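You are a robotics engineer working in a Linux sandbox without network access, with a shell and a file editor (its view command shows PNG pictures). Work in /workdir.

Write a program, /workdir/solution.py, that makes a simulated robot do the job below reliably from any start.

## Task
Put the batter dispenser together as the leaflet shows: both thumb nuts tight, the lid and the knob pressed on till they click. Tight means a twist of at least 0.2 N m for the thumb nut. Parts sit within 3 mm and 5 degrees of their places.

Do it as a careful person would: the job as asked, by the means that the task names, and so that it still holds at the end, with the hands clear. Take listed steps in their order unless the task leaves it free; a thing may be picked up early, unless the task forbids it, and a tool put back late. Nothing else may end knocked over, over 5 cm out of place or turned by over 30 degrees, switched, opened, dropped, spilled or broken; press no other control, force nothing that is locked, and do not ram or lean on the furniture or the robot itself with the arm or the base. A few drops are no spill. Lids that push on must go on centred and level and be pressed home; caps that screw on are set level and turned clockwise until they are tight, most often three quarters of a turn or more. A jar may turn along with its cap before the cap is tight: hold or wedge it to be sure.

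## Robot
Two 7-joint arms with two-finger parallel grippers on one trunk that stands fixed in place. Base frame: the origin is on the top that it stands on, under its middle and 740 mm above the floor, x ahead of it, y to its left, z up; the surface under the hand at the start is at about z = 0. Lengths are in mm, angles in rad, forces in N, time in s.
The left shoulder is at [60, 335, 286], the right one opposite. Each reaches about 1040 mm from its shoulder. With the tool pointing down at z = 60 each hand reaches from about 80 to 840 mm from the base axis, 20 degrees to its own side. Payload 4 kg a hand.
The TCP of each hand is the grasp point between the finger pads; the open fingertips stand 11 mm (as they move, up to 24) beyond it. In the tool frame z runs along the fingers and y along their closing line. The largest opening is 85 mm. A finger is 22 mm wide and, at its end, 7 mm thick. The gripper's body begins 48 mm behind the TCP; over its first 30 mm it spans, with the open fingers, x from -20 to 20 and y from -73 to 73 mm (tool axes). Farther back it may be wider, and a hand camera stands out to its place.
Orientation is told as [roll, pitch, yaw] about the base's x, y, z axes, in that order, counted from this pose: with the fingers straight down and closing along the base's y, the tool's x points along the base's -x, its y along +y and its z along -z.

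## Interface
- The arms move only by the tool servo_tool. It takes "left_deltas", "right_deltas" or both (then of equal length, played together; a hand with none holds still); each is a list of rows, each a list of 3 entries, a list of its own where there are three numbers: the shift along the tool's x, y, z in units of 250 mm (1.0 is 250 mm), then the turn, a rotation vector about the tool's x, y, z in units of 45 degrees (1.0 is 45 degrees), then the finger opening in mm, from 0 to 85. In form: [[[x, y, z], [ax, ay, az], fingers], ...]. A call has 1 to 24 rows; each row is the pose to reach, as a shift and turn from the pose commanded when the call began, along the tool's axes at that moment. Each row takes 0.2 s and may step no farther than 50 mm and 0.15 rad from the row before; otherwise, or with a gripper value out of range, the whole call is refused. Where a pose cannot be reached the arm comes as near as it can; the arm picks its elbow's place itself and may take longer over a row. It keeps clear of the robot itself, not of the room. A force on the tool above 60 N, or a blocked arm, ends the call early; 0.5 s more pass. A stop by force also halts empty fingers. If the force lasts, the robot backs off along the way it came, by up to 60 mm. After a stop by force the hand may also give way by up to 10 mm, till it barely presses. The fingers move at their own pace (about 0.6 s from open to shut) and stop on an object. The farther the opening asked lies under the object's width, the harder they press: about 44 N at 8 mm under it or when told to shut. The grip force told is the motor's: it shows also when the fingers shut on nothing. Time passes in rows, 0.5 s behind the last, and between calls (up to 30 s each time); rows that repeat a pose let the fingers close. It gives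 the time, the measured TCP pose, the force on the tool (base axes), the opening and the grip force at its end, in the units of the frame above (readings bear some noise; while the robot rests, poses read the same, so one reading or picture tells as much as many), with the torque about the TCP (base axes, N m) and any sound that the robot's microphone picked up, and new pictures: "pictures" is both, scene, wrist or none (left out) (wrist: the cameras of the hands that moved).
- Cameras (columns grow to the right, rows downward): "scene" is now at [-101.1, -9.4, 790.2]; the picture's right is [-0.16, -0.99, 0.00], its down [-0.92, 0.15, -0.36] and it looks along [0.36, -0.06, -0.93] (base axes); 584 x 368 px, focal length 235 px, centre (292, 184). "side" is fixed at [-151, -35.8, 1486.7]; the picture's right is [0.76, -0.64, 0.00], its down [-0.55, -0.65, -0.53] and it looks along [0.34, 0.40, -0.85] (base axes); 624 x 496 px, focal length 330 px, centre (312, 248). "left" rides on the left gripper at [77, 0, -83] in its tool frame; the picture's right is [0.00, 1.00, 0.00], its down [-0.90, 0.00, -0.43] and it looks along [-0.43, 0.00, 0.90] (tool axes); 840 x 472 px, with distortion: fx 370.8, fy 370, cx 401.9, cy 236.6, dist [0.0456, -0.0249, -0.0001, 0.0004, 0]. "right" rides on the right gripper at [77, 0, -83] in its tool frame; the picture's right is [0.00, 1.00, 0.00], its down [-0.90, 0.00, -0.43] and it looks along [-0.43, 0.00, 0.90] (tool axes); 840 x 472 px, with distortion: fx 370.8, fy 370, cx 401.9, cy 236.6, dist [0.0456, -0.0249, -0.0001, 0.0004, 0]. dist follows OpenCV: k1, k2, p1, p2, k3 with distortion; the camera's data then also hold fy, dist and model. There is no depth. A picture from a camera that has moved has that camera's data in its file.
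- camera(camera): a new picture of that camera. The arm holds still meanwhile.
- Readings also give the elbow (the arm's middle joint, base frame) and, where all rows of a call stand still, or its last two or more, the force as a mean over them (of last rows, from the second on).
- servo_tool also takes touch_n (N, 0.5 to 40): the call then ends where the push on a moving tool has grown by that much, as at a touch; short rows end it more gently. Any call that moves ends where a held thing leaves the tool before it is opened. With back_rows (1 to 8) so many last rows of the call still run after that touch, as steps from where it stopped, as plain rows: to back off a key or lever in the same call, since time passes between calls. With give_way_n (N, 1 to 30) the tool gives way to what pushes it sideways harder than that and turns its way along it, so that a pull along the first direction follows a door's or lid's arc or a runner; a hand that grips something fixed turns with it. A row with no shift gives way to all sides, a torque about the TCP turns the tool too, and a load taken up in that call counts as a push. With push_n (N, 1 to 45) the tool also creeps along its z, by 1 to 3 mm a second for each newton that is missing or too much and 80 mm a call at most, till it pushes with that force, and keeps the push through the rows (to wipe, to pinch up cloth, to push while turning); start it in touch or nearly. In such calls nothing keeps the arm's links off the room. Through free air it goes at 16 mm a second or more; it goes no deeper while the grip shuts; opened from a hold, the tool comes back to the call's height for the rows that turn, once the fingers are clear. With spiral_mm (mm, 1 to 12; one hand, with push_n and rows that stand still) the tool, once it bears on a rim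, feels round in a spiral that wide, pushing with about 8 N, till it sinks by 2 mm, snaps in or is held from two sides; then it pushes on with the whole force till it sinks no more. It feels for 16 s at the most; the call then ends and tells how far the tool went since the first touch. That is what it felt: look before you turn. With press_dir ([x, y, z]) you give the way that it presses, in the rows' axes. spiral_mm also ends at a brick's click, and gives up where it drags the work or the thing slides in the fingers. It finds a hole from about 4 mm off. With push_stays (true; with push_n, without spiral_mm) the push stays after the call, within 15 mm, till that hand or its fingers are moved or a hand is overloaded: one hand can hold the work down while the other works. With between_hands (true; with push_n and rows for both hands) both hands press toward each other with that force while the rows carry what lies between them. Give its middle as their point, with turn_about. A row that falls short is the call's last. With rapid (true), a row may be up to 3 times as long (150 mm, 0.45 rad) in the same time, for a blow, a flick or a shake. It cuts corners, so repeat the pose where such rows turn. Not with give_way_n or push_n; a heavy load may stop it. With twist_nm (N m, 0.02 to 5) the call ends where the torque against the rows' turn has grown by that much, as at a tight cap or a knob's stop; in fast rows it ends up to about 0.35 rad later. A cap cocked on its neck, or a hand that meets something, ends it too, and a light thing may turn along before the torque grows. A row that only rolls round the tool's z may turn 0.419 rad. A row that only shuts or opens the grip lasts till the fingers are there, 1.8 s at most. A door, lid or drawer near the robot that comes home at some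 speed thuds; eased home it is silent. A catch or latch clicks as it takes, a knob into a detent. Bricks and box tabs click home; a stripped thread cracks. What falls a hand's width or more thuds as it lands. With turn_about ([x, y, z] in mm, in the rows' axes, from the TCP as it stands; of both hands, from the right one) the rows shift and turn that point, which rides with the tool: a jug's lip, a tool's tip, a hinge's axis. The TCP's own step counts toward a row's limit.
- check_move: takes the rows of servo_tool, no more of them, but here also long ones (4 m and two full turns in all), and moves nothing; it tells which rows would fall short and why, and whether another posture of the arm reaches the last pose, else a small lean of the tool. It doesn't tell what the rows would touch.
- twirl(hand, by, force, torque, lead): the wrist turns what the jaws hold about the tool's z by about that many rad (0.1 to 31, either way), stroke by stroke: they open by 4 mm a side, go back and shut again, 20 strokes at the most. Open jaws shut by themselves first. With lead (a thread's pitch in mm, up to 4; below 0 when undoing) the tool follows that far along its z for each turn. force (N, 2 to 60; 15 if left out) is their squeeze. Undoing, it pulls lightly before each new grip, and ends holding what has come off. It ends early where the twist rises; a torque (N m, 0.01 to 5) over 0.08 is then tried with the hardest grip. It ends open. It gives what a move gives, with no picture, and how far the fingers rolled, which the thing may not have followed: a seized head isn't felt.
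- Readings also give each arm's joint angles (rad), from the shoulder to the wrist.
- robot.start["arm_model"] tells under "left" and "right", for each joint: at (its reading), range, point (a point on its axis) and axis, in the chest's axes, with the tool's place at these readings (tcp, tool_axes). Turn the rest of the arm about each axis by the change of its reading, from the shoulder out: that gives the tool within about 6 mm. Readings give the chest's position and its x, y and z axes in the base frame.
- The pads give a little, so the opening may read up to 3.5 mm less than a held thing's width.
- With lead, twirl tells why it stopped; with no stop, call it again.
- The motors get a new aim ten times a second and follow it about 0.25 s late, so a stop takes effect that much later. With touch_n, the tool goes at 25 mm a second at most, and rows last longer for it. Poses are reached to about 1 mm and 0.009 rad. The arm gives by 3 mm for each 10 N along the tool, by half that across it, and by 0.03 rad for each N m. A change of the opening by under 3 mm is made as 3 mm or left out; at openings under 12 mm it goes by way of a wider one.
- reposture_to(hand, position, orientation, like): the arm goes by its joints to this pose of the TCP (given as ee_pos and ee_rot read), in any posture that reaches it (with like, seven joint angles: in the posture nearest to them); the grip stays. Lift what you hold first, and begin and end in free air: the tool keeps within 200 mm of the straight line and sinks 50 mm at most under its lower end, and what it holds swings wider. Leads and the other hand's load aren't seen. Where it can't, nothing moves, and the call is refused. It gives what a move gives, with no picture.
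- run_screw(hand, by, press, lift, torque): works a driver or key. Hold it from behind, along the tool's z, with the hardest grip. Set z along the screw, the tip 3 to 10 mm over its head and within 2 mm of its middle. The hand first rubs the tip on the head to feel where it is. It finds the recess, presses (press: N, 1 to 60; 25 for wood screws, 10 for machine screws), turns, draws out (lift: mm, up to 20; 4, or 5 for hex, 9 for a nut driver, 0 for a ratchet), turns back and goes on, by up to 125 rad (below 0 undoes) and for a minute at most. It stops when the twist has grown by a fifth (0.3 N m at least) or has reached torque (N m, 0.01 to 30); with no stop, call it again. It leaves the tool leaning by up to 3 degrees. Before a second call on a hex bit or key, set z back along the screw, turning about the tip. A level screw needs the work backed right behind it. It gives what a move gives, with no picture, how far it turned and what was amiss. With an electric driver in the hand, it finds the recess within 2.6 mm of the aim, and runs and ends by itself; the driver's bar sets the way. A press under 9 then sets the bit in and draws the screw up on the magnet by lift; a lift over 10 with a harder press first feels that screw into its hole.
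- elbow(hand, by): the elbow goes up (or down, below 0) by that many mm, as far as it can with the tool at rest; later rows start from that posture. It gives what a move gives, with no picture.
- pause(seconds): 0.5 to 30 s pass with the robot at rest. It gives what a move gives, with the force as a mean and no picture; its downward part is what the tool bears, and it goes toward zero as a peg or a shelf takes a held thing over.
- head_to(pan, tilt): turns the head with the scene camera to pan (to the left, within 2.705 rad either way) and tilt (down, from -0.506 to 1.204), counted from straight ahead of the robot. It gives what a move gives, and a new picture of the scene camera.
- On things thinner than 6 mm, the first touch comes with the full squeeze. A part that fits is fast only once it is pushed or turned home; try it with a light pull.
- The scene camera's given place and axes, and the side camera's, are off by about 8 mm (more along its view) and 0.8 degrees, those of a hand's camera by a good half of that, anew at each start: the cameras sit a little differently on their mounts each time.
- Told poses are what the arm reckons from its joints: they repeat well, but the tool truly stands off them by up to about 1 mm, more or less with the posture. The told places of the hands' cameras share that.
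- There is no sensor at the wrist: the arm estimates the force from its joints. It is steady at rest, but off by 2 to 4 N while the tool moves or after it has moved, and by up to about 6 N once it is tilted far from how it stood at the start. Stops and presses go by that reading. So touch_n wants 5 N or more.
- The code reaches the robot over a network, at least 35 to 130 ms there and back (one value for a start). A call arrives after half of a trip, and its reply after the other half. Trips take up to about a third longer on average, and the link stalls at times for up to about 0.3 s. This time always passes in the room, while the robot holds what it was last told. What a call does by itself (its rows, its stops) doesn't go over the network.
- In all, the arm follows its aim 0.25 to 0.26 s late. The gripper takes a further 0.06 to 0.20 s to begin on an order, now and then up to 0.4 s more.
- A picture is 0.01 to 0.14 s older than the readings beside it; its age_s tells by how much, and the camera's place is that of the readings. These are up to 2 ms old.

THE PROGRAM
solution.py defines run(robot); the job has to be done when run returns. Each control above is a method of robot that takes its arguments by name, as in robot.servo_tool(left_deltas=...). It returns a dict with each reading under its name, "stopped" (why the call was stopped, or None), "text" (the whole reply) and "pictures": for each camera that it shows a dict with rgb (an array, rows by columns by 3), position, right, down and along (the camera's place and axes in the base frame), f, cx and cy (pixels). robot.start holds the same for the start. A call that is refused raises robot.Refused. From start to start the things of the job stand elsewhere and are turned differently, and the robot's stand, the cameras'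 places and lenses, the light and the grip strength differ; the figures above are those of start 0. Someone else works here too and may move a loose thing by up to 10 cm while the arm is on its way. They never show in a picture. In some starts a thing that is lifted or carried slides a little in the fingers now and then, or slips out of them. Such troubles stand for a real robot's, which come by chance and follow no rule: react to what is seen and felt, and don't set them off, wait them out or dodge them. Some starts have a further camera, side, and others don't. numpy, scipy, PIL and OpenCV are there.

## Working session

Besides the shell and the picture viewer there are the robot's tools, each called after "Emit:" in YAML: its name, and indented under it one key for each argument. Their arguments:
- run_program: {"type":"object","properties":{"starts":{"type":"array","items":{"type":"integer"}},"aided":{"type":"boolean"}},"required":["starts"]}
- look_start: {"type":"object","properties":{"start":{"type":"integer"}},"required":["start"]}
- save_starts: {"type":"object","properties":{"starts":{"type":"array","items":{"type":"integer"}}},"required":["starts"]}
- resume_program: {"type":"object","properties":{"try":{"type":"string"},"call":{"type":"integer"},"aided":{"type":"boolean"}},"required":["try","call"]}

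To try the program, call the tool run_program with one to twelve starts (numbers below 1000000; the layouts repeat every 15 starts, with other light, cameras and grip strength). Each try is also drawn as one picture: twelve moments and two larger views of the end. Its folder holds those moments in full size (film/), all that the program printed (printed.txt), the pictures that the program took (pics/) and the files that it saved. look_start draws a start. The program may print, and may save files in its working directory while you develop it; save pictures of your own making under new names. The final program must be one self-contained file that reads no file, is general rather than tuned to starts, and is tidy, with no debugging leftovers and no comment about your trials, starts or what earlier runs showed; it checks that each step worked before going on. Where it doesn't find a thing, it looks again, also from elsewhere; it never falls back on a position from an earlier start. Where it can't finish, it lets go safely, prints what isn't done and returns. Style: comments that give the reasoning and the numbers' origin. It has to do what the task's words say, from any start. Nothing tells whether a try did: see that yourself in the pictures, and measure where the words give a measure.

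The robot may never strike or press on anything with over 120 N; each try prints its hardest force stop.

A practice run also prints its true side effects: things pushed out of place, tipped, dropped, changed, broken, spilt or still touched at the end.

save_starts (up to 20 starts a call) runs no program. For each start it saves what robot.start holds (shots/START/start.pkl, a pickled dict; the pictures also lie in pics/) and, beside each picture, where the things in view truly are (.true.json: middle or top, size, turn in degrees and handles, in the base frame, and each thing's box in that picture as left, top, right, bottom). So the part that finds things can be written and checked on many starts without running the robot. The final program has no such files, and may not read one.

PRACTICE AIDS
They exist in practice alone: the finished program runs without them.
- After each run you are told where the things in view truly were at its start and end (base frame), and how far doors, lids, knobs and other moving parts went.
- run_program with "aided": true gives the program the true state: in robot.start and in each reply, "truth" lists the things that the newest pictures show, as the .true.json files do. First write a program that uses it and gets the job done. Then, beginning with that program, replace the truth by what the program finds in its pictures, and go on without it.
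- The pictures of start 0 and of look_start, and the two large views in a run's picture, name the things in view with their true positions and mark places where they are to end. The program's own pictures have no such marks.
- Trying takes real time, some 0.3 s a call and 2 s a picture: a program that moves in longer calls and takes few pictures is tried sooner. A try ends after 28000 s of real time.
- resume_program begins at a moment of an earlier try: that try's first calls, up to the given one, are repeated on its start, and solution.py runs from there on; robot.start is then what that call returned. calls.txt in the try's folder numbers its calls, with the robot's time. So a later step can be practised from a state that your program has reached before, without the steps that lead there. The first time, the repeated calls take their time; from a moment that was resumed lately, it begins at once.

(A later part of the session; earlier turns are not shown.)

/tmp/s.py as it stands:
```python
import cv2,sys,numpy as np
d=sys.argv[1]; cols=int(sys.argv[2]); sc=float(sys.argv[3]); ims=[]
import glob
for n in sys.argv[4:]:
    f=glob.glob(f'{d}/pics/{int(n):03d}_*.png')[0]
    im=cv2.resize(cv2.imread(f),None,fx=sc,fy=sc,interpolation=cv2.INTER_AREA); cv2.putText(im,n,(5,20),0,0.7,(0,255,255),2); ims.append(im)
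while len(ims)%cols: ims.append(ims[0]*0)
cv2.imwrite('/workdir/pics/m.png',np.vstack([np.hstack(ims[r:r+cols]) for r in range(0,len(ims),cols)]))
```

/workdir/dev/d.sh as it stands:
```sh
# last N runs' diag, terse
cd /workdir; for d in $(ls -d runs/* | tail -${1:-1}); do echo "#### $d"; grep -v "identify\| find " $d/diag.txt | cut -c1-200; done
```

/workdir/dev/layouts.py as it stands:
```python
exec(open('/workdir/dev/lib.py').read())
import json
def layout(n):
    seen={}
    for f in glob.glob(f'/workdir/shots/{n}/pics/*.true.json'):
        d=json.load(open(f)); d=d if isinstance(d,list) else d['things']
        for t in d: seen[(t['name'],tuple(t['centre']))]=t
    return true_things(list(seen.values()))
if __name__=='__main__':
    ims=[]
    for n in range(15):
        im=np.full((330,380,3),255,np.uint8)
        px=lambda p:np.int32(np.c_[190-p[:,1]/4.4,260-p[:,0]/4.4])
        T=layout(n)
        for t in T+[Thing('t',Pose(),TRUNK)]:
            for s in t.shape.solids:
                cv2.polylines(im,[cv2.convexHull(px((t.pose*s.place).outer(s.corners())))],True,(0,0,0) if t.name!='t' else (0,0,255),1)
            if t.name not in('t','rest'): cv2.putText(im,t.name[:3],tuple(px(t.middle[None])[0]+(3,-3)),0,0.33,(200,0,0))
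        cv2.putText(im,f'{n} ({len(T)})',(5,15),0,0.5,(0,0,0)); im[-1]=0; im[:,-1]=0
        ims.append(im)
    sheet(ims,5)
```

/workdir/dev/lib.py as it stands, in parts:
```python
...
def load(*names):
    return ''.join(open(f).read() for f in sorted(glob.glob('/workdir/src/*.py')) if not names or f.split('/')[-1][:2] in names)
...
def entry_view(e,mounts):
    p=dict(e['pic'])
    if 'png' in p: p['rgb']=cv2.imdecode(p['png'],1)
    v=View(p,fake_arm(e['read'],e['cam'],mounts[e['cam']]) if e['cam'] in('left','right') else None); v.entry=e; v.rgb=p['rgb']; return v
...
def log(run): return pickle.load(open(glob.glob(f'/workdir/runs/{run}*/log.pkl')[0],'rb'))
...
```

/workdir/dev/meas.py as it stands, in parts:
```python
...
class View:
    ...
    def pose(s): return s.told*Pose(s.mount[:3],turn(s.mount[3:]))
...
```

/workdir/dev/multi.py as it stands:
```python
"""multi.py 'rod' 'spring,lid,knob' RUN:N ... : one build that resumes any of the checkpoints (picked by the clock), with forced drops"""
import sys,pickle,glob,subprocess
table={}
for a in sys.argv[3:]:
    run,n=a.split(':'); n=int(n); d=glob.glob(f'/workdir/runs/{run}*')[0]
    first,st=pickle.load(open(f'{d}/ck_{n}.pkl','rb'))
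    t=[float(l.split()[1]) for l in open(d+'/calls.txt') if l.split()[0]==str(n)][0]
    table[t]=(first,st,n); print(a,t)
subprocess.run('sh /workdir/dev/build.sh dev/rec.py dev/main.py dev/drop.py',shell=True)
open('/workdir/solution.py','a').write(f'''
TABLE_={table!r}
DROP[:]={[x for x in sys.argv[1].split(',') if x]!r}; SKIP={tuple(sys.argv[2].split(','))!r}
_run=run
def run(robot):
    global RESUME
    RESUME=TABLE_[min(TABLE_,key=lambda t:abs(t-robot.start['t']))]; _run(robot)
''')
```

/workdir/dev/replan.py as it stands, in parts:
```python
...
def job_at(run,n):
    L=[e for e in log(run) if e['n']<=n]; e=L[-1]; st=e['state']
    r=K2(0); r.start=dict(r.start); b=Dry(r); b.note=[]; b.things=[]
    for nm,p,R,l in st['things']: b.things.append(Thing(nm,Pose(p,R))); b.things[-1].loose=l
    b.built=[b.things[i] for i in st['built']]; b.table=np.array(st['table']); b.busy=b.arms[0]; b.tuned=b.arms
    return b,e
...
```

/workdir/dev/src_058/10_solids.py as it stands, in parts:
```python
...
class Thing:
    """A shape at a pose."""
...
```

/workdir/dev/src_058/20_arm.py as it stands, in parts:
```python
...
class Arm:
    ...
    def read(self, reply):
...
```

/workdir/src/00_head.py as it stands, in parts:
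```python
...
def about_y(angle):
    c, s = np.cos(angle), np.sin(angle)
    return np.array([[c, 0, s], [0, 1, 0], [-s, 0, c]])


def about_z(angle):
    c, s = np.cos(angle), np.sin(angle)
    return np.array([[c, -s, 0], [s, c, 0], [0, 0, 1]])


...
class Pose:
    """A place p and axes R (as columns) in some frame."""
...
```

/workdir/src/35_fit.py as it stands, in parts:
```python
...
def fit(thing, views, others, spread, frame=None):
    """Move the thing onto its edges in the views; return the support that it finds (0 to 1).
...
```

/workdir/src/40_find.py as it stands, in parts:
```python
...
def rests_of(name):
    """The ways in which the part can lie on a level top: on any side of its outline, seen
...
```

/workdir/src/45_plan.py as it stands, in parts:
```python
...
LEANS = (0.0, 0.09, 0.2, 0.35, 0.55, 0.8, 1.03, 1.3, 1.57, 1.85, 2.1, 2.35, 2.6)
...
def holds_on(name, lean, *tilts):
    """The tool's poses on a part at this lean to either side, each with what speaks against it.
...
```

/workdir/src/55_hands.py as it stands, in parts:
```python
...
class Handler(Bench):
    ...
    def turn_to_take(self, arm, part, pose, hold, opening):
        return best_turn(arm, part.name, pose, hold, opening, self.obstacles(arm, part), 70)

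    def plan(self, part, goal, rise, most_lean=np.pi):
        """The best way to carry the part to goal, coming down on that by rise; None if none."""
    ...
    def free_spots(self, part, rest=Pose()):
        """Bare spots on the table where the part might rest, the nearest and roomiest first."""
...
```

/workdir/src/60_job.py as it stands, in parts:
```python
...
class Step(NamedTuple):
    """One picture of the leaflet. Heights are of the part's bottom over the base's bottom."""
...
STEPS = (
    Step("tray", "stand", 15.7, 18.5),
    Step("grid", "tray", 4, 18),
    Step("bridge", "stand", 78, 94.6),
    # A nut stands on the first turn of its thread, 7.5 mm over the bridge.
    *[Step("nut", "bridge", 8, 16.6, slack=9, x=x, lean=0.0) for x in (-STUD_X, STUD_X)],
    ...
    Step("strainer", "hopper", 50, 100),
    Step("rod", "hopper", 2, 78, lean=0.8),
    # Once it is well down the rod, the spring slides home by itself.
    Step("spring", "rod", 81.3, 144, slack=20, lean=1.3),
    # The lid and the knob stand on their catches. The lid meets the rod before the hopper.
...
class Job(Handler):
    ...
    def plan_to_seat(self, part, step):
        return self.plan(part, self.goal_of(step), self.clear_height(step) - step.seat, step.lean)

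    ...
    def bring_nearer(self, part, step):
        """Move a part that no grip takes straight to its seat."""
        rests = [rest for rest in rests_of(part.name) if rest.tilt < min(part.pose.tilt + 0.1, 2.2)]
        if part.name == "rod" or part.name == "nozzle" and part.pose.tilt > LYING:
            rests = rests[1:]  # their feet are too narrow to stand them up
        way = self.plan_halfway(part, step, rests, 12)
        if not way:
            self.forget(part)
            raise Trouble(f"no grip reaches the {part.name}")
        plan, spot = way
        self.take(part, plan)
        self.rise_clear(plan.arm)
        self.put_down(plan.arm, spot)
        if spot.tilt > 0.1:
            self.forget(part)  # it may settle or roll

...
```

```bash
sh /workdir/dev/d.sh
```

```text
#### runs/063_start160
== step 9 rod call 409 t 1056 real 0
   [414] confirm rod x2 sup 0.75/0.76 moved [-2.5 -4.1  0.3] [0. 0. 0.] at [ 576.  -387.9    0.3]  err [-1.   0.1  0.3]
   [415] take rod x1 sup 0.77 moved [ 0.1 -0.2  0.1] [0. 0. 0.] at [ 576.1 -388.1    0.4]  err [-0.9 -0.1  0.4]
   [415] confirm rod x3 sup 0.74/0.75 moved [-0.  -0.1 -0.1] [0. 0. 0.] at [ 575.9 -388.     0.2]  err [-1.1  0.   0.2]
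   [420] took rod right lean 0 gap 6.7
   [422] FORCED DROP rod bottom 46 [-33.  26.   0.]
== step 9 rod call 425 t 1076 real 10
   [433] hunted rod [ 461. -339.   14.] tilt 80 err [-1.3  0.5 -0.5] truetilt 80
== step 9 rod call 435 t 1118 real 50
   [444] hunted rod [ 461. -339.   15.] tilt 80 err [-0.5  0.2  0.2] truetilt 80
== step 9 rod call 446 t 1162 real 93
   [456] hunted rod [ 461. -339.   15.] tilt 79 err [-0.9  0.3  0.3] truetilt 80
== step 9 rod call 458 t 1205 real 135
   [468] hunted rod [ 461. -339.   16.] tilt 80 err [-0.6  0.4  1.1] truetilt 80
== step 9 rod call 470 t 1248 real 174
   [480] hunted rod [ 461. -339.   14.] tilt 79 err [-1.   0.3 -0.6] truetilt 80
== step 9 rod call 482 t 1289 real 213
   [489] hunted rod [ 461. -339.   16.] tilt 78 err [-0.7  0.1  0.8] truetilt 80
== step 9 rod call 491 t 1324 real 248
   [498] hunted rod [ 458. -338.   15.] tilt 80 err [-3.7  0.9  0.3] truetilt 80
Traceback (most recent call last):
  File "solution.py", line 2302, in run
    if step.part not in SKIP: job.persevere(step)
                              ~~~~~~~~~~~~~^^^^^^
  File "solution.py", line 2181, in persevere
    raise trouble
  File "solution.py", line 2176, in persevere
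    return self.do(step)
           ~~~~~~~^^^^^^
  File "solution.py", line 2290, in do
    return _do(self,step)
  File "solution.py", line 2129, in do
    part = self.put_in(step)
  File "solution.py", line 2109, in put_in
    self.fetch(step)
    ~~~~~~~~~~^^^^^^
  File "solution.py", line 1968, in fetch
    self.bring_nearer(part, step)
    ~~~~~~~~~~~~~~~~~^^^^^^^^^^^^
  File "solution.py", line 1929, in bring_nearer
    raise Trouble(f"no grip reaches the {part.name}")
<run_path>.Trouble: no grip reaches the rod
```

```bash
cd /workdir; python /tmp/s.py runs/063_start160 3 0.7 $(ls runs/063_start160/pics | grep png | awk -F_ '{print $1}' | sed -n 4,9p); cat dev/replan.py; ls runs/063_start160
```

```text
exec(open('/workdir/dev/dry.py').read().split("for n in map")[0])
def job_at(run,n):
    L=[e for e in log(run) if e['n']<=n]; e=L[-1]; st=e['state']
    r=K2(0); r.start=dict(r.start); b=Dry(r); b.note=[]; b.things=[]
    for nm,p,R,l in st['things']: b.things.append(Thing(nm,Pose(p,R))); b.things[-1].loose=l
    b.built=[b.things[i] for i in st['built']]; b.table=np.array(st['table']); b.busy=b.arms[0]; b.tuned=b.arms
    return b,e
def top_view(things,c,half=260,tools=()):
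    im=np.full((800,800,3),255,np.uint8); k=400/half
    f=lambda P:np.int32(np.c_[400-(P[:,1]-c[1])*k,400-(P[:,0]-c[0])*k])
    for t in sorted(things,key=lambda t:t.top):
        for s in t.shape.solids: cv2.polylines(im,[cv2.convexHull(f((t.pose*s.place).outer(s.corners())))],True,(0,0,0) if not t.loose else (200,0,0))
        cv2.putText(im,'%s %d'%(t.name,t.top),tuple(f(t.middle[None])[0].tolist()),0,.5,(0,0,255))
    for tool,gap in tools:
        for s in finger_shape(gap).solids+HAND_BODY.solids: cv2.polylines(im,[cv2.convexHull(f((tool*s.place).outer(s.corners())))],True,(0,160,0))
    return im
calls.txt
ck_409.pkl
ck_425.pkl
ck_435.pkl
ck_446.pkl
ck_458.pkl
ck_470.pkl
ck_482.pkl
ck_491.pkl
diag.txt
film
film.png
log.pkl
pics
printed.txt
solution.py
trace.txt
```

View /workdir/pics/m.png

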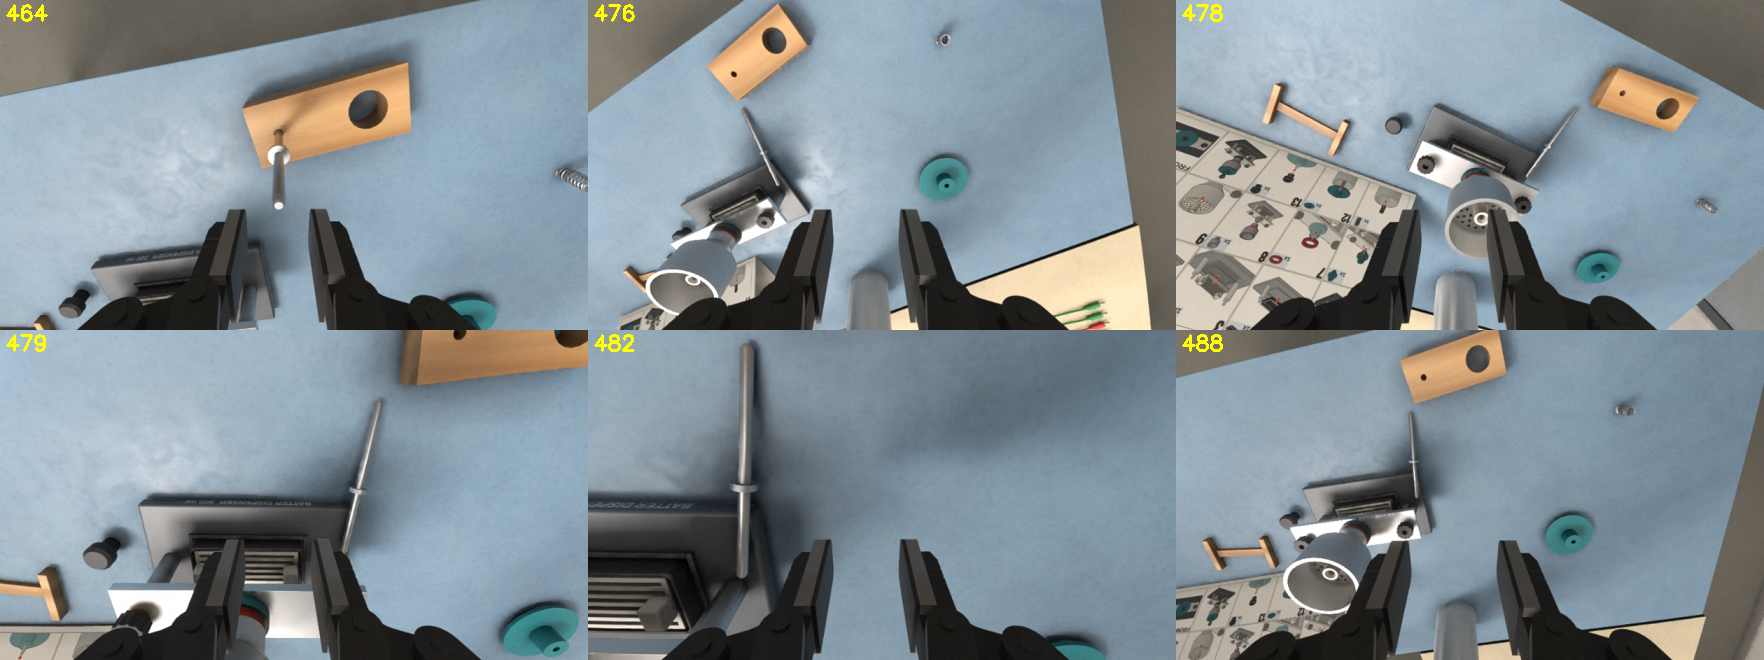

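```bash
cd /workdir; cat dev/dry.py | head -50; cat > /tmp/p.py <<'E'
exec(open('/workdir/dev/replan.py').read())
b,e=job_at('063_start160',435)
rod=Thing('rod',None or Pose()); 
L=log('063_start160'); 
import pickle
st=pickle.load(open('/workdir/runs/063_start160/ck_435.pkl','rb'))[1]
print([t[0] for t in st['things']],[t.name for t in b.things])
for e in L: print(e['n'],e['tag'],[ (np.round(t[1]),) for t in e['state']['things'] if t[0]=='rod'])
E
python /tmp/p.py
```

```text
exec(open('/workdir/dev/lib.py').read()); exec(open('/workdir/dev/kin.py').read())
src=open('/workdir/dev/layouts.py').read().split('\n',1)[1].split("if __name__")[0]; exec(src)
View=lambda *a:None
def full_layout(n):
    T=layout(n); N=[t.name for t in T]; g=lambda k:T[N.index(k)]
    if 'rest' not in N: T.append(Thing('rest',g('bridge').pose.raised(-14)))
    if 'block' not in N: T.append(Thing('block',g('rod').pose*at(-45)))
    if 'leaflet' not in N: T.append(Thing('leaflet',at(172,52,0,np.radians(89))))
    if 'spring' not in N: T.append(Thing('spring',g('block').pose*at(-30,-80)))
    return T
class Dry(Job):
    def confirm(s,*a): pass
    def check_load(s,a,v): pass
    def sight_base(s,a,v): return s.named(a.base)[0].pose
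    def tighten(s,a,b): s.let_go(b)
    def press(s,a,b): s.let_go(b)
    def carry_over(s,arm):
        p=arm.load.pose; super().carry_over(arm); s.note.append('%s%d/%d'%('^' if apart(p,arm.load.pose)>1 else '_',arm.load.bottom,apart(arm.load.pose,s.named('stand')[0].pose)))
    def take(s,part,plan):
        s.note.append('%s:%s%s'%(part.name[:3],plan.arm.side[0],round(np.degrees(np.pi-plan.hold.tilt)) or '')); s.robot.width=GRIPS[part.name].width
        return super().take(part,plan)
    def let_go(s,a): s.robot.width=0; super().let_go(a)
def fit(*a,**k): return 1
def calibrate(*a): pass
class K2(Kin):
    width=0
    def servo_tool(s,**kw):
        d=super().servo_tool(**kw); k='left' if 'left_deltas' in kw else 'right'
        if not s.d[k+'_finger_gap']>s.width: d[k+'_finger_gap']=s.d[k+'_finger_gap']=s.width
        d[k+'_grip_force']=s.d[k+'_grip_force']=40
        return d
for n in map(int,sys.argv[1:]):
    r=K2(n); b=Dry(r); b.note=[]; t=time.time()
    table_outline=lambda v:disc(np.array([380,0.]),600)
    b.open_up(); b.things=full_layout(n); b.busy=b.arms[0]
    for st in STEPS:
        try: b.do(st)
        except Trouble as e:
            b.note.append('FAIL %s %s'%(st.part,e)); break
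    print(n,' '.join(b.note),r.swings,round(r.path),'%.0fs'%(time.time()-t),flush=True)
['rest', 'stand', 'leaflet', 'hopper', 'lid', 'bridge', 'strainer', 'tray', 'nozzle', 'ring', 'knob', 'nut', 'nut', 'spring', 'grid', 'block'] ['rest', 'stand', 'leaflet', 'hopper', 'lid', 'bridge', 'strainer', 'tray', 'nozzle', 'ring', 'knob', 'nut', 'nut', 'spring', 'grid', 'block']
413 take [(array([ 578., -384.,    0.]),)]
414 take [(array([ 578., -384.,    0.]),)]
415 take [(array([ 576., -388.,    0.]),)]
427 hunt []
429 hunt []
430 hunt []
433 hunt []
438 hunt []
441 hunt []
443 hunt []
444 hunt []
449 hunt []
452 hunt []
455 hunt []
456 hunt []
461 hunt []
464 hunt []
467 hunt []
468 hunt []
474 hunt []
477 hunt []
479 hunt []
480 hunt []
483 hunt []
486 hunt []
488 hunt []
489 hunt []
492 hunt []
495 hunt []
497 hunt []
498 hunt []
```

```bash
cd /workdir; cat > /tmp/p.py <<'E'
src=open('/workdir/dev/lib.py').read()
exec(src)
L=log('063_start160'); E=[e for e in L if e['n'] in(430,433)]; st=E[0]['state']
mounts={k:np.array(v) for k,v in st['mounts'].items()}
V=[entry_view(e,mounts) for e in E]
things=[Thing(n,Pose(p,R)) for n,p,R,l in st['things']]
best=None
for yaw in np.radians(np.arange(160,200,3)):
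    R=about_z(yaw)@about_y(np.radians(80)); t=Thing('rod',Pose(np.array([462,-339,15.])-72*R[:,2],R))
    s=fit(t,V,things,(3,3,3,.05,.05,.05))
    if not best or s>best[0]: best=(s,t)
print(best[0],best[1].pose.p,best[1].pose.R[:,2]); pickle.dump((best[1].pose.p,best[1].pose.R),open('/tmp/rod.pkl','wb'))
E
python /tmp/p.py; cat > /tmp/q.py <<'E'
exec(open('/workdir/dev/replan.py').read())
b,e=job_at('063_start160',433); b.busy=b.arms[1]
rod=Thing('rod',Pose(*pickle.load(open('/tmp/rod.pkl','rb')))); b.things.append(rod); step=STEPS[9]
tilts=np.round([rod.pose.tilt,1.51],2)
for lean in LEANS[3:]:
  for hold,cost in holds_on('rod',lean,*tilts):
    print(lean,np.round(hold.p),round(cost,1),[np.round(b.turn_to_take(a,rod,rod.pose,hold,o),1).tolist() for a in b.arms for o in (28,15.3)])
rest=rests_of('rod')[1]; start=rod.pose
for spot in b.free_spots(rod,rest)[:36:3]:
    rod.pose=start; p=b.plan(rod,spot,60); rod.pose=spot; q=b.plan_to_seat(rod,step)
    print(np.round(spot.p),np.round(spot.R[:,2],1),p and (p.arm.side,round(np.pi-p.hold.tilt,2)),q and (q.arm.side,round(np.pi-q.hold.tilt,2)))
E
python /tmp/q.py
```

```text
0.5730886376090243 [ 528.82 -350.31    1.66] [-0.97  0.17  0.18]
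0.35 [-10.   0. 139.] 1.4 [[-1.0, 0.0], [-1.0, 0.0], [-1.0, 0.0], [-1.0, 0.0]]
0.35 [-13.   0.  79.] 5.8 [[-1.0, 0.0], [-1.0, 0.0], [-1.0, 0.0], [-1.0, 0.0]]
0.35 [-15.   0.  59.] 9.8 [[-1.0, 0.0], [-1.0, 0.0], [-1.0, 0.0], [-1.0, 0.0]]
0.55 [-13.   0. 138.] 2.7 [[-1.0, 0.0], [-1.0, 0.0], [-1.0, 0.0], [-1.0, 0.0]]
0.55 [-18.   0.  83.] 10.6 [[-1.0, 0.0], [-1.0, 0.0], [-1.0, 0.0], [-1.0, 0.0]]
0.55 [-18.   0.  57.] 11.1 [[-1.0, 0.0], [-1.0, 0.0], [-1.0, 0.0], [-1.0, 0.0]]
0.8 [-15.   0. 144.] 3.2 [[-1.0, 0.0], [-1.0, 0.0], [-1.0, 0.0], [-1.0, 0.0]]
0.8 [-19.   0.  77.] 10.2 [[-1.0, 0.0], [-1.0, 0.0], [-1.0, 0.0], [-1.0, 0.0]]
1.03 [-17.   0. 133.] 4.1 [[-1.0, 0.0], [-1.0, 0.0], [-1.0, 0.0], [-1.0, 0.0]]
1.03 [-17.   0. 134.] 4.1 [[-1.0, 0.0], [-1.0, 0.0], [-1.0, 0.0], [-1.0, 0.0]]
1.03 [-21.   0.  75.] 11.1 [[-1.0, 0.0], [-1.0, 0.0], [-1.0, 0.0], [0.5, 5.2]]
1.3 [-16.   0. 129.] 5.2 [[-1.0, 0.0], [-1.0, 0.0], [-1.0, 0.0], [-1.0, 0.0]]
1.3 [-21.   0.  70.] 7.2 [[-1.0, 0.0], [-1.0, 0.0], [8.1, 5.8], [8.1, 5.8]]
1.3 [-22.   0.  44.] 11.9 [[-1.0, 0.0], [-1.0, 0.0], [20.3, 0.0], [20.3, 0.0]]
1.57 [-20.   0. 123.] 6.3 [[-1.0, 0.0], [-1.0, 0.0], [3.8, 0.0], [3.1, 0.0]]
1.57 [-20.   0.  67.] 6.8 [[-1.0, 0.0], [-1.0, 0.0], [20.1, 0.0], [18.7, 0.0]]
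1.57 [-21.   0.  39.] 7.3 [[-1.0, 0.0], [-1.0, 0.0], [21.9, 0.0], [21.9, 0.0]]
1.85 [-18.   0. 116.] 7.4 [[-1.0, 0.0], [-1.0, 0.0], [-1.0, 0.0], [-1.0, 0.0]]
1.85 [-22.   0.  64.] 13.6 [[-1.0, 0.0], [-1.0, 0.0], [12.7, 0.0], [12.7, 0.0]]
2.1 [-17.   0. 122.] 8.4 [[-1.0, 0.0], [-1.0, 0.0], [-1.0, 0.0], [-1.0, 0.0]]
2.1 [-21.   0.  59.] 15.5 [[-1.0, 0.0], [-1.0, 0.0], [-1.0, 0.0], [-1.0, 0.0]]
2.35 [-16.   0. 103.] 11.4 [[-1.0, 0.0], [-1.0, 0.0], [-1.0, 0.0], [-1.0, 0.0]]
2.35 [-19.   0.  54.] 16.3 [[-1.0, 0.0], [-1.0, 0.0], [-1.0, 0.0], [-1.0, 0.0]]
2.6 [-13.   0.  99.] 10.7 [[-1.0, 0.0], [-1.0, 0.0], [-1.0, 0.0], [-1.0, 0.0]]
2.6 [-16.   0.  50.] 16.2 [[-1.0, 0.0], [-1.0, 0.0], [-1.0, 0.0], [-1.0, 0.0]]
[ 510. -458.    3.] [-0.2 -1.   0.1] ('right', 1.57) ('right', 0.8)
[ 435. -483.    3.] [-0.  -1.   0.1] ('right', 1.57) ('right', 0.8)
[ 535. -283.    3.] [-0.   1.   0.1] ('right', 1.57) ('right', 0.8)
[ 560. -208.    3.] [-0.1  1.   0.1] ('right', 1.57) ('right', 0.8)
[ 460. -558.    3.] [-1.   0.2  0.1] ('right', 1.57) None
[ 360. -508.    3.] [ 0.2 -1.   0.1] ('right', 1.57) ('right', 0.8)
[ 410. -433.    3.] [-0.6 -0.8  0.1] ('right', 1.57) ('right', 0.8)
[ 460. -408.    3.] [ 0.1 -1.   0.1] ('right', 1.57) ('right', 0.8)
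[ 510. -333.    3.] [-0.7 -0.7  0.1] ('right', 1.57) None
[ 510. -608.    3.] [-0.9  0.4  0.1] ('right', 1.57) None
[ 285. -458.    3.] [ 1.  -0.3  0.1] ('right', 1.57) None
[ 360. -433.    3.] [ 0.9 -0.4  0.1] ('right', 1.57) None
```

```bash
cd /workdir; python - <<'E'
p='src/60_job.py'; s=open(p).read()
old='''            rests = rests[1:]  # their feet are too narrow to stand them up
'''
new='''            # Their feet are too narrow to stand them up.
            rests = rests[1:] or rests_of(part.name)[1:2]
'''
assert old in s; open(p,'w').write(s.replace(old,new))
E
python - <<'E'
exec(open('/workdir/dev/lib.py').read())
for n in ("nut", "nozzle", "hopper", "rod", "spring", "knob"): print(n,[round(np.degrees(r.tilt)) for r in rests_of(n)])
E
sed -n 52,243p src/40_find.py
python dev/multi.py rod spring,lid,knob 061_start160:409 053_start156:378 053_start154:377 052_start144:365 052_start143:400 053_start148:404 052_start141:418 051_start130:363 >/dev/null
```

```text
nut [0, 54, 90, 180]
nozzle [0, 56, 90, 115, 180]
hopper [0, 64, 89, 180]
rod [0, 87]
spring [0, 90]
knob [0, 72, 90, 180]
    def __init__(self, area, border, cell):
        self.corner, self.cell = area.min(0) - border, cell
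        self.size = tuple(((area.max(0) + border - self.corner) / cell).astype(int).tolist())

    def mask(self, area):
        outline = ((area - self.corner) / self.cell).astype(np.int32)
        return cv2.fillConvexPoly(np.zeros(self.size[::-1], np.float32), outline, 1)

    def colour(self, views, masks, colour, height):
        """The colour at this height, as the mean of the views that show each cell."""
        total, count = np.zeros((2, *self.size[::-1]), np.float32)
        for view, mask in zip(views, masks):
            camera = view.camera
            plane = np.c_[(self.cell, 0, 0), (0, self.cell, 0),
                          np.r_[self.corner, height] - camera.p]
            seen, value = (cv2.warpPerspective(image, view.lens @ camera.R.T @ plane, self.size,
                                               flags=cv2.INTER_LINEAR | cv2.WARP_INVERSE_MAP)
                           for image in (mask, view.layer(colour)))
            total, count = total + seen * value, count + seen
        return total / np.maximum(count, 0.5)


def table_outline(view):
    """The table top as a polygon: the rectangle round the large patches of its colour."""
    chart = Chart(disc(np.array([300.0, 0]), 1100), 0, 10)
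    top = (chart.colour([view], [view.unhidden], "table", 0) > 0.5).astype(np.uint8)
    _, labels, stats, _ = cv2.connectedComponentsWithStats(cv2.erode(top, None))
    sizes = stats[1:, cv2.CC_STAT_AREA]
    if not len(sizes):
        raise Trouble("the table isn't in view")
    cells = np.argwhere(np.isin(labels, 1 + np.flatnonzero(sizes > 0.05 * sizes.max())))
    rectangle = cv2.minAreaRect(cells[:, ::-1].astype(np.int32))
    return chart.corner + chart.cell * cv2.boxPoints(rectangle)


def widened(table):
    """All that may be table: the head camera's error shifts the outline by up to 50 mm."""
    return table + 60 * sum(unit(table - np.roll(table, by, 0)) for by in (1, -1))


def open_ground(view, table, things):
    """The mask of what the view shows of the table, apart from the things already known."""
    mask = np.ones_like(view.unhidden)
    view.blank(mask, np.vstack([np.c_[widened(table), np.full(4, z)] for z in (0, 30)]))
    mask = view.unhidden * (1 - mask)
    # The picture itself tells where the table ends.
    top = cv2.erode((view.layer("table") * mask > 0.5).astype(np.uint8), None, iterations=2)
    if top.any():
        mask *= cv2.fillConvexPoly(np.zeros_like(mask), cv2.convexHull(cv2.findNonZero(top)), 1)
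    for thing in things:
        view.blank_shape(mask, thing.shape, thing.pose)
    return cv2.erode(mask, None, iterations=2)


def candidates(thing, rest, views, masks, area, count, sectors=1):
    """Where in area the thing, lying as rest says, best covers its own colour: count places for
    each of so many sectors of its heading.

    Each comes with its merit: the colour's mean inside the outline less that just outside.
    """
    name, shape = thing.name, thing.shape
    chart = Chart(area, shape.radius, max(2.0, shape.radius / 30))
    # From above, the outline is that of the widest section.
    rest = rest.shifted(-rest.outer(shape.middle) * (1, 1, 0))
    corners, lying = rest.outer(shape.corners), abs(rest.R[2, 2]) < 0.98
    wide = np.hypot(*corners[:, :2].T)
    height = rest.outer(shape.middle)[2] if lying else corners[wide > 0.97 * wide.max(), 2].max()
    colour = chart.colour(views, masks, COLOURS[name], height)
    half, spacing = int(wide.max() / chart.cell) + 7, int(max(15, wide.max() / 2) / chart.cell)

    def merits_at(yaw):
        body = np.zeros((2 * half + 1,) * 2, np.float32)
        for solid in shape.solids:
            outline = (at(yaw=yaw) * rest * solid.place).outer(solid.corners())[:, :2]
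            outline = np.rint(outline / chart.cell + half).astype(np.int32)
            cv2.fillConvexPoly(body, cv2.convexHull(outline), 1)
        halo = cv2.dilate(body, None, iterations=5) - cv2.dilate(body, None)
        return cv2.filter2D(colour, -1, body / body.sum() - halo / halo.sum())

    # An outline doesn't tell a thing's two ends apart, unless they are alike.
    ends, found = (0, np.pi) if name in ("block", "leaflet") or lying else (0,), []
    headings = np.linspace(0, np.pi, 30, endpoint=False).reshape(sectors, -1)
    for yaws in [[0.0]] if is_round(name, rest) else headings:
        merits = [merits_at(yaw) for yaw in yaws]
        best = np.max(merits, 0) * chart.mask(area)
        for _ in range(count):
            row, column = np.unravel_index(best.argmax(), best.shape)
            yaw = yaws[np.argmax([merit[row, column] for merit in merits])]
            x, y = chart.corner + chart.cell * np.array([column, row])
            if best.max() > 0.1:
                found += [(float(best.max()), at(x, y, 0, yaw + end) * rest) for end in ends]
            cv2.circle(best, (int(column), int(row)), spacing, 0, -1)
    return found


def judge(thing, views, others, reach):
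    """Fit the thing in the views that show it best, each by itself; return the mean support,
    or less if no second view bears it out."""
    sightings = sorted(((Edges(view, thing, others), view) for view in views),
                       key=lambda pair: -pair[0].share ** 2 / pair[0].pixel)
    spin = 0 if is_round(thing.name, thing.pose) else 0.1
    twins, supports = [], []
    for edges, view in sightings[:3]:
        if edges.share > 0.3:
            twins.append(copy(thing))
            supports.append(fit(twins[-1], [view], others, (reach, reach, 0, 0, 0, spin)))
    if not twins:
        return 0.0
    spin = np.mean([rotvec_of(twin.pose.R @ thing.pose.R.T) for twin in twins], 0)
    thing.nudge(np.r_[np.mean([twin.middle for twin in twins], 0) - thing.middle, spin])
    return float(np.mean(supports)) * (1 if len(twins) > 1 else 0.8)


def clearance(thing, others):
    """How far the thing stands off the others, up to 10 mm; below zero if it would stand in one."""
    points = thing.pose.outer(thing.shape.skin(6))
    return min([10.0] + [other.distance(points).min() for other in others
                         if np.linalg.norm(other.middle - thing.middle)
                         < other.shape.radius + thing.shape.radius + 10])


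def is_alone(thing, others):
    """Whether the thing has nothing but the table to stand or lean on."""
    return clearance(thing, others) >= 10


def find(sought, rests, views, table, area, others, floor=None):
    """Where in area the sought thing may lie, as (how sure from 0 to 1, thing), the surest first.

    floor is the one of the others on which it is looked for, if not on the table.
    """
    beside = [thing for thing in others if thing is not floor]
    masks, found = [open_ground(view, table, beside) for view in views], []
    for rest in rests:
        for merit, pose in candidates(sought, rest, views, masks, area, 8):
            thing = sought.placed(pose)
            support = judge(thing, views, others, max(8, thing.shape.radius / 9))
            # On or right beside another thing, that one's edges and shadow lend false support.
            support *= np.interp(clearance(thing, beside), (-6, -2, 8), (0, 0.8, 1))
            found.append((support * ramp(merit, 0, 0.3) / (2 if floor else 1), thing))
    return surest_first(found)


def identify(sought, rests, views, table, area, others, floor=None):
    """Like find, for close views of a small area: it tries every heading, and lets the part lean
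    on its neighbours."""
    beside = [thing for thing in others if thing is not floor]
    masks, starts, found = [open_ground(view, table, beside) for view in views], [], []
    for rest in rests:
        for merit, pose in candidates(sought, rest, views, masks, area, 1, sectors=15):
            thing, coloured = sought.placed(pose), ramp(merit, 0, 0.3)
            starts.append((scan(thing, views, others) * coloured, thing, coloured))
    for _, thing, coloured in surest_first(starts)[:20]:
        spin = 0 if is_round(thing.name, thing.pose) else 1
        fit(thing, views, others, (5, 5, 0.5, 0, 0, 0.15 * spin))
        tilt = 0.04 if is_alone(thing, beside) else 0.2
        fit_either(thing, views, others, (3, 3, 0.5, 0, 0, 0.06 * spin), (6, 6, 8, tilt, tilt, 0.1))
        if thing.name == "rod":
            sort_out_ends(thing, views, others)
        sure = fit(thing, views, others, (1, 1, 1, *[0.02 * spin] * 3)) * coloured
        # It has to be in plain sight, and to rest on something without standing in it.
        sure *= ramp(np.mean([Edges(view, thing, others).share for view in views]), 0.3, 0.65)
        sure *= np.interp(min(thing.bottom, clearance(thing, others)), (-8, -3, 3, 8), (0, 1, 1, 0))
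        found.append((sure * (1 - brass_on_top(thing, views)), thing))
    return surest_first(found)


def sort_out_ends(rod, views, others):
    """Slide the rod along itself, or turn it end for end, as its collar and its lower tip show."""
    marks = Shape(Round(3.5, 2, 14), Round(8, 78, 81.3))
    rivals = [Thing("rod", rod.pose * Pose(UP * shift, about_y(flip)) * at(z=-72), marks)
              for flip in (0, np.pi) for shift in range(54, 91, 3)]
    rod.pose = max(rivals, key=lambda r: fit(r, views, others, (0, 0, 2, 0, 0, 0), r.pose)).pose


def brass_on_top(thing, views):
    """The share of a nut's top that shows brass, which belongs on its underside."""
    if thing.name != "nut":
        return 0.0
    top = thing.pose.outer(circle_samples(6, 18, 3)[:, :3])
    return np.mean([view.sample(view.layer("wood"), view.project(top)) * view.shows(top, [thing])
                    for view in views])


def surest_first(found):
    return sorted(found, key=lambda entry: -entry[0])


def if_sure(found, least=SURE):
    """The surest of the finds, if it is sure enough."""
    return next((thing for sure, thing in surest_first(found)
                 if sure * TRUST.get(thing.name, 1) >= least), None)
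```

Emit:
resume_program:
  try: "061_start160"
  call: 409
  aided: true

```text
start 160: the program ran to its end; ended at 1272 s after 92 calls; force stops 0; side effects: none; picture: runs/064_start160/film.png
truly, at the start (base frame, mm): dispenser stand middle [375.0, -231.0, 48.0], turned 88.0 degrees; drip tray middle [536.0, -187.0, 9.0], turned 138.0 degrees; drip grid middle [476.0, -31.0, 14.0], turned -80.0 degrees; bridge plate middle [332.0, 56.0, 18.0], turned 81.0 degrees; nozzle middle [491.0, -374.0, 30.0], turned 72.0 degrees; seal ring middle [547.0, 150.0, 4.0], turned -142.0 degrees; hopper middle [315.0, -461.0, 50.0], turned 108.0 degrees; strainer middle [457.0, -540.0, 14.0], turned 80.0 degrees; valve rod middle [577.0, -388.0, 72.0], turned 95.0 degrees; spring middle [468.0, -680.0, 16.0], turned -86.0 degrees; thumb nut middle [616.0, -29.0, 9.0], turned -106.0 degrees; thumb nut middle [446.0, 92.0, 9.0], turned -157.0 degrees; hopper lid middle [246.0, -594.0, 17.0], turned 15.0 degrees; lift knob middle [389.0, -81.0, 14.0], turned 85.0 degrees; drying block middle [581.0, -433.0, 15.0], turned 95.0 degrees; wooden rest middle [332.0, 56.0, 7.0], turned 81.0 degrees
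truly, at the end (base frame, mm): dispenser stand middle [375.0, -231.0, 48.0], turned 88.0 degrees; drip tray middle [375.0, -231.0, 25.0], turned -92.0 degrees; drip grid middle [376.0, -231.0, 34.0], turned -92.0 degrees; bridge plate middle [376.0, -231.0, 82.0], turned 88.0 degrees; nozzle middle [376.0, -231.0, 90.0], turned 39.0 degrees; seal ring middle [376.0, -230.0, 100.0], turned -141.0 degrees; hopper middle [377.0, -231.0, 154.0], turned 149.0 degrees; strainer middle [376.0, -232.0, 168.0], turned 122.0 degrees; valve rod middle [376.0, -232.0, 178.0], turned -156.0 degrees; spring middle [468.0, -680.0, 16.0], turned -86.0 degrees; thumb nut middle [372.0, -313.0, 95.0], turned -159.0 degrees; thumb nut middle [379.0, -149.0, 95.0], turned 167.0 degrees; hopper lid middle [246.0, -594.0, 17.0], turned 15.0 degrees; lift knob middle [389.0, -81.0, 14.0], turned 85.0 degrees
rod: it left the fingers; trying again
ALL DONE
real 149 cpu 57 MB 179
```

```bash
sh /workdir/dev/d.sh
```

```text
#### runs/064_start160
== step 9 rod call 409 t 1056 real 0
   [414] confirm rod x2 sup 0.78/0.80 moved [-2.6 -4.3 -0.3] [0. 0. 0.] at [ 575.9 -388.    -0.3]  err [-1.1 -0.  -0.3]
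   [415] take rod x1 sup 0.78 moved [0.2 0.  0. ] [0. 0. 0.] at [ 576.1 -388.     0. ]  err [-0.9 -0.   0. ]
   [415] confirm rod x3 sup 0.78/0.79 moved [ 0.   0.  -0.3] [0. 0. 0.] at [ 575.9 -388.    -0.3]  err [-1.1  0.  -0.3]
   [421] took rod right lean 0 gap 6.7
   [423] FORCED DROP rod bottom 45 [-33.  26.   0.]
== step 9 rod call 426 t 1077 real 10
   [434] hunted rod [ 461. -326.   15.] tilt 80 err [-0.   0.5 -0.4] truetilt 80
   [438] confirm rod x2 sup 0.55/0.56 moved [-0.4 -0.3  0.7] [0.  0.  0.2] at [ 527.  -350.8    3.4] tilt 80.5 err [-0.4  0.2  0.3] truetilt 80
   [439] take rod x1 sup 0.53 moved [ 0.  -0.1 -0.4] [0. 0. 0.] at [ 527.  -350.9    3.1] tilt 80.5 err [-0.4  0.1 -0. ] truetilt 80
   [439] confirm rod x3 sup 0.55/0.55 moved [ 0.2 -0.1  0.1] [-0.  -0.  -0.1] at [ 527.2 -351.1    3.5] tilt 80.5 err [-0.2  0.1  0.5] truetilt 80
   [444] took rod right lean 90 gap 6.7
   [447] check_load rod x1 sup 0.53/0.65 moved [ 0.8  0.2 -4. ] [-0.  -0.3  0.1] at [ 535.  -283.    58.9] tilt 86.4 err [-0.7  0.8 -3.5] truetilt 86
   [458] hunted rod [ 534. -213.    9.] tilt 88 err [-0.6 -0.3  1.2] truetilt 87
   [464] confirm rod x2 sup 0.46/0.45 moved [-0.7  4.6 -0.1] [-0.   0.  -1.4] at [ 535.  -280.6    6.4] tilt 87.9 err [-1.3  4.3  1.1] truetilt 87
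   [465] take rod x1 sup 0.38 moved [ 0.1 -0.4 -1.1] [0. 0. 0.] at [ 535.1 -281.     5. ] tilt 87.9 err [-1.2  3.9 -0.4] truetilt 87
   [465] confirm rod x3 sup 0.46/0.45 moved [-0.1 -0.2 -0.2] [-0.  -0.  -0.3] at [ 534.5 -280.9    5.9] tilt 87.9 err [-1.5  4.1  0.6] truetilt 87
   [471] took rod right lean 46 gap 7.2
   [477] check_load rod x1 sup 0.60/0.50 moved [-0.   0.3  0.2] [ 0.1 -0.1  0. ] at [ 420.3 -248.1  229.2]  err [-0.7 -0.1  4.2] truetilt 1
   [478] check_load rod x1 sup 0.64/0.62 moved [ 0.1  0.  -0.6] [ 0.  -0.1  0. ] at [ 331.1 -246.1  228.4]  err [-0.4  0.1  3.4] truetilt 1
   [478] sight_base hopper x2 sup 0.56 moved [ 0.2 -0.  -0. ] [0. 0. 0.] at [ 376.  -231.6  104. ]  err [-1.  -0.6 -0. ]
   [481] check_load rod x1 sup 0.63/0.71 moved [ 0.   0.  -0.1] [ 0. -0. -0.] at [ 375.7 -230.9  187.2]  err [-0.4 -0.2  3.2] truetilt 1
   [481] sight_base hopper x3 sup 0.58 moved [ 0.1 -0.  -0. ] [0. 0. 0.] at [ 376.1 -231.6  104. ]  err [-0.9 -0.6 -0. ]
   [488] NOTE stopped in row 3 (right hand): the force on the tool changed by as much as was asked | z 250.5 F [-1.2, -1.1, 1.7] M [0.25, -0.08, 0.3] gap 7.2
   [490] check_load rod x1 sup 0.23/0.33 moved [-0.5 -0.1 -3.5] [-0.1  0.3 -0. ] at [ 375.8 -230.7  108.7]  err [-0.2  0.1 -0.3]
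   [493] set in, over seat by [-1.1  1.2 -0.2]
   [497] confirm rod x2 sup 0.57/0.47 moved [-1.  -1.6 -0.1] [0. 0. 0.] at [ 375.1 -233.3  105.9]  err [-0.9 -1.3 -0.1] truetilt 1
```

```bash
cd /workdir; python - <<'E'
p='src/60_job.py'; s=open(p).read()
old='''    Step("rod", "hopper", 2, 78, lean=0.8),
    # Once it is well down the rod, the spring slides home by itself.
'''
new='''    # Once they are well on their way, the rod and the spring slide home by themselves.
    Step("rod", "hopper", 2, 78, slack=8, lean=0.8),
'''
assert old in s; open(p,'w').write(s.replace(old,new))
E
grep -n "LIKELY *,\|^LIKELY\|^SURE\|CERTAIN =" src/40_find.py | head -3; sed -n 1,18p src/40_find.py
python dev/multi.py rod spring,lid,knob 061_start160:409 053_start156:378 053_start154:377 052_start144:365 052_start143:400 053_start148:404 052_start141:418 051_start130:363 >/dev/null
```

```text
11:LIKELY, SURE, CERTAIN = 0.32, 0.42, 0.5


# ---------------------------------------------------------------- finding things on the table

COLOURS = {
    "stand": "grey", "tray": "black", "grid": "white", "bridge": "grey", "nut": "black",
    "nozzle": "teal", "ring": "red", "hopper": "grey", "strainer": "white", "rod": "grey",
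    "spring": "grey", "lid": "teal", "knob": "black", "block": "wood", "leaflet": "grey"}
# True fits find a support of 0.5 to 0.9, and down to 0.37 in dim light. A bare spot gives under
# 0.2, so LIKELY does where a thing is expected; the best of many wrong spots gives more.
LIKELY, SURE, CERTAIN = 0.32, 0.42, 0.5
LOOKALIKES = ("nut", "knob", "spring")  # small and plain: fittings and print can pass for them


def is_round(name, pose):
    """Whether turning the thing about the vertical leaves it looking the same."""
    return name not in OBLONG and abs(pose.R[2, 2]) > 0.98
```

Emit:
resume_program:
  try: "053_start156"
  call: 378
  aided: true

```text
start 156: the program ran to its end; ended at 1234 s after 83 calls; force stops 0; side effects: bd spring on the floor; picture: runs/065_start156/film.png
truly, at the start (base frame, mm): dispenser stand middle [330.0, 166.0, 48.0], turned 44.0 degrees; drip tray middle [493.0, 307.0, 9.0], turned 67.0 degrees; drip grid middle [718.0, 361.0, 14.0], turned 40.0 degrees; bridge plate middle [370.0, 432.0, 18.0], turned 47.0 degrees; nozzle middle [-36.0, -106.0, 30.0], turned -10.0 degrees; seal ring middle [544.0, 151.0, 4.0], turned 104.0 degrees; hopper middle [118.0, 156.0, 50.0], turned 64.0 degrees; strainer middle [49.0, -198.0, 14.0], turned 74.0 degrees; valve rod middle [286.0, -92.0, 72.0], turned 39.0 degrees; spring middle [357.0, 8.0, 16.0], turned 1.0 degrees; thumb nut middle [440.0, 108.0, 9.0], turned -3.0 degrees; thumb nut middle [511.0, 467.0, 9.0], turned 142.0 degrees; hopper lid middle [169.0, -46.0, 17.0], turned -44.0 degrees; lift knob middle [614.0, 353.0, 14.0], turned -45.0 degrees; leaflet middle [251.0, 529.0, 133.0], turned 45.0 degrees; wooden rest middle [370.0, 432.0, 7.0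], turned 47.0 degrees
truly, at the end (base frame, mm): dispenser stand middle [330.0, 166.0, 48.0], turned 44.0 degrees; drip tray middle [331.0, 166.0, 25.0], turned 44.0 degrees; drip grid middle [330.0, 165.0, 34.0], turned 44.0 degrees; bridge plate middle [331.0, 166.0, 82.0], turned 44.0 degrees; nozzle middle [330.0, 166.0, 90.0], turned 128.0 degrees; seal ring middle [331.0, 166.0, 100.0], turned 91.0 degrees; hopper middle [330.0, 165.0, 154.0], turned 48.0 degrees; strainer middle [330.0, 166.0, 168.0], turned -123.0 degrees; valve rod middle [331.0, 167.0, 178.0], turned -121.0 degrees; spring middle [319.0, -9.0, -733.0], turned -150.0 degrees; thumb nut middle [389.0, 223.0, 95.0], turned -16.0 degrees; thumb nut middle [271.0, 109.0, 95.0], turned 59.0 degrees; hopper lid middle [169.0, -46.0, 17.0], turned -44.0 degrees; lift knob middle [614.0, 353.0, 14.0], turned -45.0 degrees; leaflet middle [251.0, 529.0, 133.0], turned 45.0 degrees
rod: it left the fingers; trying again
ALL DONE
real 152 cpu 67 MB 215
```

Emit:
resume_program:
  try: "053_start154"
  call: 377
  aided: true

```text
start 154: the program ran to its end; ended at 1243 s after 102 calls; force stops 0; side effects: none; picture: runs/066_start154/film.png
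truly, at the start (base frame, mm): dispenser stand middle [368.0, 167.0, 48.0], turned 39.0 degrees; drip tray middle [533.0, 288.0, 9.0], turned 74.0 degrees; drip grid middle [703.0, 496.0, 14.0], turned -153.0 degrees; bridge plate middle [521.0, 434.0, 18.0], turned 38.0 degrees; nozzle middle [90.0, -200.0, 30.0], turned -106.0 degrees; seal ring middle [772.0, 312.0, 4.0], turned -11.0 degrees; hopper middle [143.0, 127.0, 50.0], turned 138.0 degrees; strainer middle [221.0, -165.0, 14.0], turned 35.0 degrees; valve rod middle [443.0, -42.0, 72.0], turned 31.0 degrees; spring middle [157.0, -216.0, 16.0], turned 26.0 degrees; thumb nut middle [469.0, 81.0, 9.0], turned 126.0 degrees; thumb nut middle [642.0, 250.0, 9.0], turned -13.0 degrees; hopper lid middle [202.0, -18.0, 17.0], turned -49.0 degrees; lift knob middle [543.0, 86.0, 14.0], turned -153.0 degrees; leaflet middle [294.0, 520.0, 133.0], turned 50.0 degrees; wooden rest middle [521.0, 434.0, 7.0], turned 38.0 degrees
truly, at the end (base frame, mm): dispenser stand middle [367.0, 167.0, 48.0], turned 39.0 degrees; drip tray middle [367.0, 167.0, 25.0], turned 39.0 degrees; drip grid middle [369.0, 168.0, 34.0], turned -141.0 degrees; bridge plate middle [367.0, 167.0, 82.0], turned 39.0 degrees; nozzle middle [367.0, 167.0, 90.0], turned -142.0 degrees; seal ring middle [367.0, 166.0, 100.0], turned 2.0 degrees; hopper middle [367.0, 166.0, 154.0], turned 112.0 degrees; strainer middle [367.0, 166.0, 168.0], turned 84.0 degrees; valve rod middle [368.0, 166.0, 178.0], turned -110.0 degrees; spring middle [157.0, -216.0, 16.0], turned 26.0 degrees; thumb nut middle [432.0, 218.0, 95.0], turned 115.0 degrees; thumb nut middle [303.0, 116.0, 95.0], turned -55.0 degrees; hopper lid middle [202.0, -18.0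, 17.0], turned -49.0 degrees; lift knob middle [543.0, 86.0, 14.0], turned -153.0 degrees; leaflet middle [294.0, 520.0, 133.0], turned 50.0 degrees
rod: it left the fingers; trying again
rod: no clear way for the left arm; trying again
ALL DONE
real 197 cpu 91 MB 187
```

Emit:
resume_program:
  try: "052_start144"
  call: 365
  aided: true

```text
start 144: the program ran to its end; ended at 1943 s after 253 calls; force stops 0; side effects: none; picture: runs/067_start144/film.png
truly, at the start (base frame, mm): dispenser stand middle [382.0, 182.0, 48.0], turned 45.0 degrees; drip tray middle [593.0, 206.0, 9.0], turned 37.0 degrees; drip grid middle [832.0, 361.0, 14.0], turned 24.0 degrees; bridge plate middle [525.0, 403.0, 18.0], turned 31.0 degrees; nozzle middle [260.0, 5.0, 30.0], turned 143.0 degrees; seal ring middle [707.0, 242.0, 4.0], turned 13.0 degrees; hopper middle [191.0, 98.0, 50.0], turned -71.0 degrees; strainer middle [55.0, -176.0, 14.0], turned -162.0 degrees; valve rod middle [386.0, -36.0, 72.0], turned 32.0 degrees; spring middle [498.0, 32.0, 16.0], turned 25.0 degrees; thumb nut middle [512.0, 86.0, 9.0], turned 25.0 degrees; thumb nut middle [485.0, -27.0, 9.0], turned -61.0 degrees; hopper lid middle [139.0, -46.0, 17.0], turned -43.0 degrees; lift knob middle [751.0, 503.0, 14.0], turned -65.0 degrees; drying block middle [348.0, -60.0, 15.0], turned 32.0 degrees; leaflet middle [389.0, 570.0, 133.0], turned 52.0 degrees
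truly, at the end (base frame, mm): dispenser stand middle [382.0, 182.0, 48.0], turned 45.0 degrees; drip tray middle [382.0, 182.0, 25.0], turned 46.0 degrees; drip grid middle [383.0, 181.0, 34.0], turned 45.0 degrees; bridge plate middle [383.0, 182.0, 82.0], turned 45.0 degrees; nozzle middle [383.0, 182.0, 90.0], turned 173.0 degrees; seal ring middle [383.0, 181.0, 100.0], turned -1.0 degrees; hopper middle [384.0, 181.0, 154.0], turned -38.0 degrees; strainer middle [384.0, 181.0, 168.0], turned 8.0 degrees; valve rod middle [487.0, 29.0, 8.0], turned 121.0 degrees; spring middle [511.0, 18.0, 16.0], turned 40.0 degrees; thumb nut middle [440.0, 240.0, 95.0], turned 43.0 degrees; thumb nut middle [324.0, 123.0, 95.0], turned -61.0 degrees; hopper lid middle [139.0, -46.0, 17.0], turned -43.0 degrees; lift knob middle [751.0, 503.0, 14.0], turned -65.0 degrees; wooden rest middle [524.0, 402.0, 7.0], turned 31.0 degrees; leaflet middle [389.0, 570.0, 133.0], turned 52.0 degrees
rod: it left the fingers; trying again
rod: no grip reaches the rod; trying again
rod: no grip reaches the rod; trying again
rod: no grip reaches the rod; trying again
rod: no grip reaches the rod; trying again
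rod: no grip reaches the rod; trying again
rod: no grip reaches the rod; trying again
FAILED after 9 Trouble('no grip reaches the rod')
real 710 cpu 406 MB 546
```

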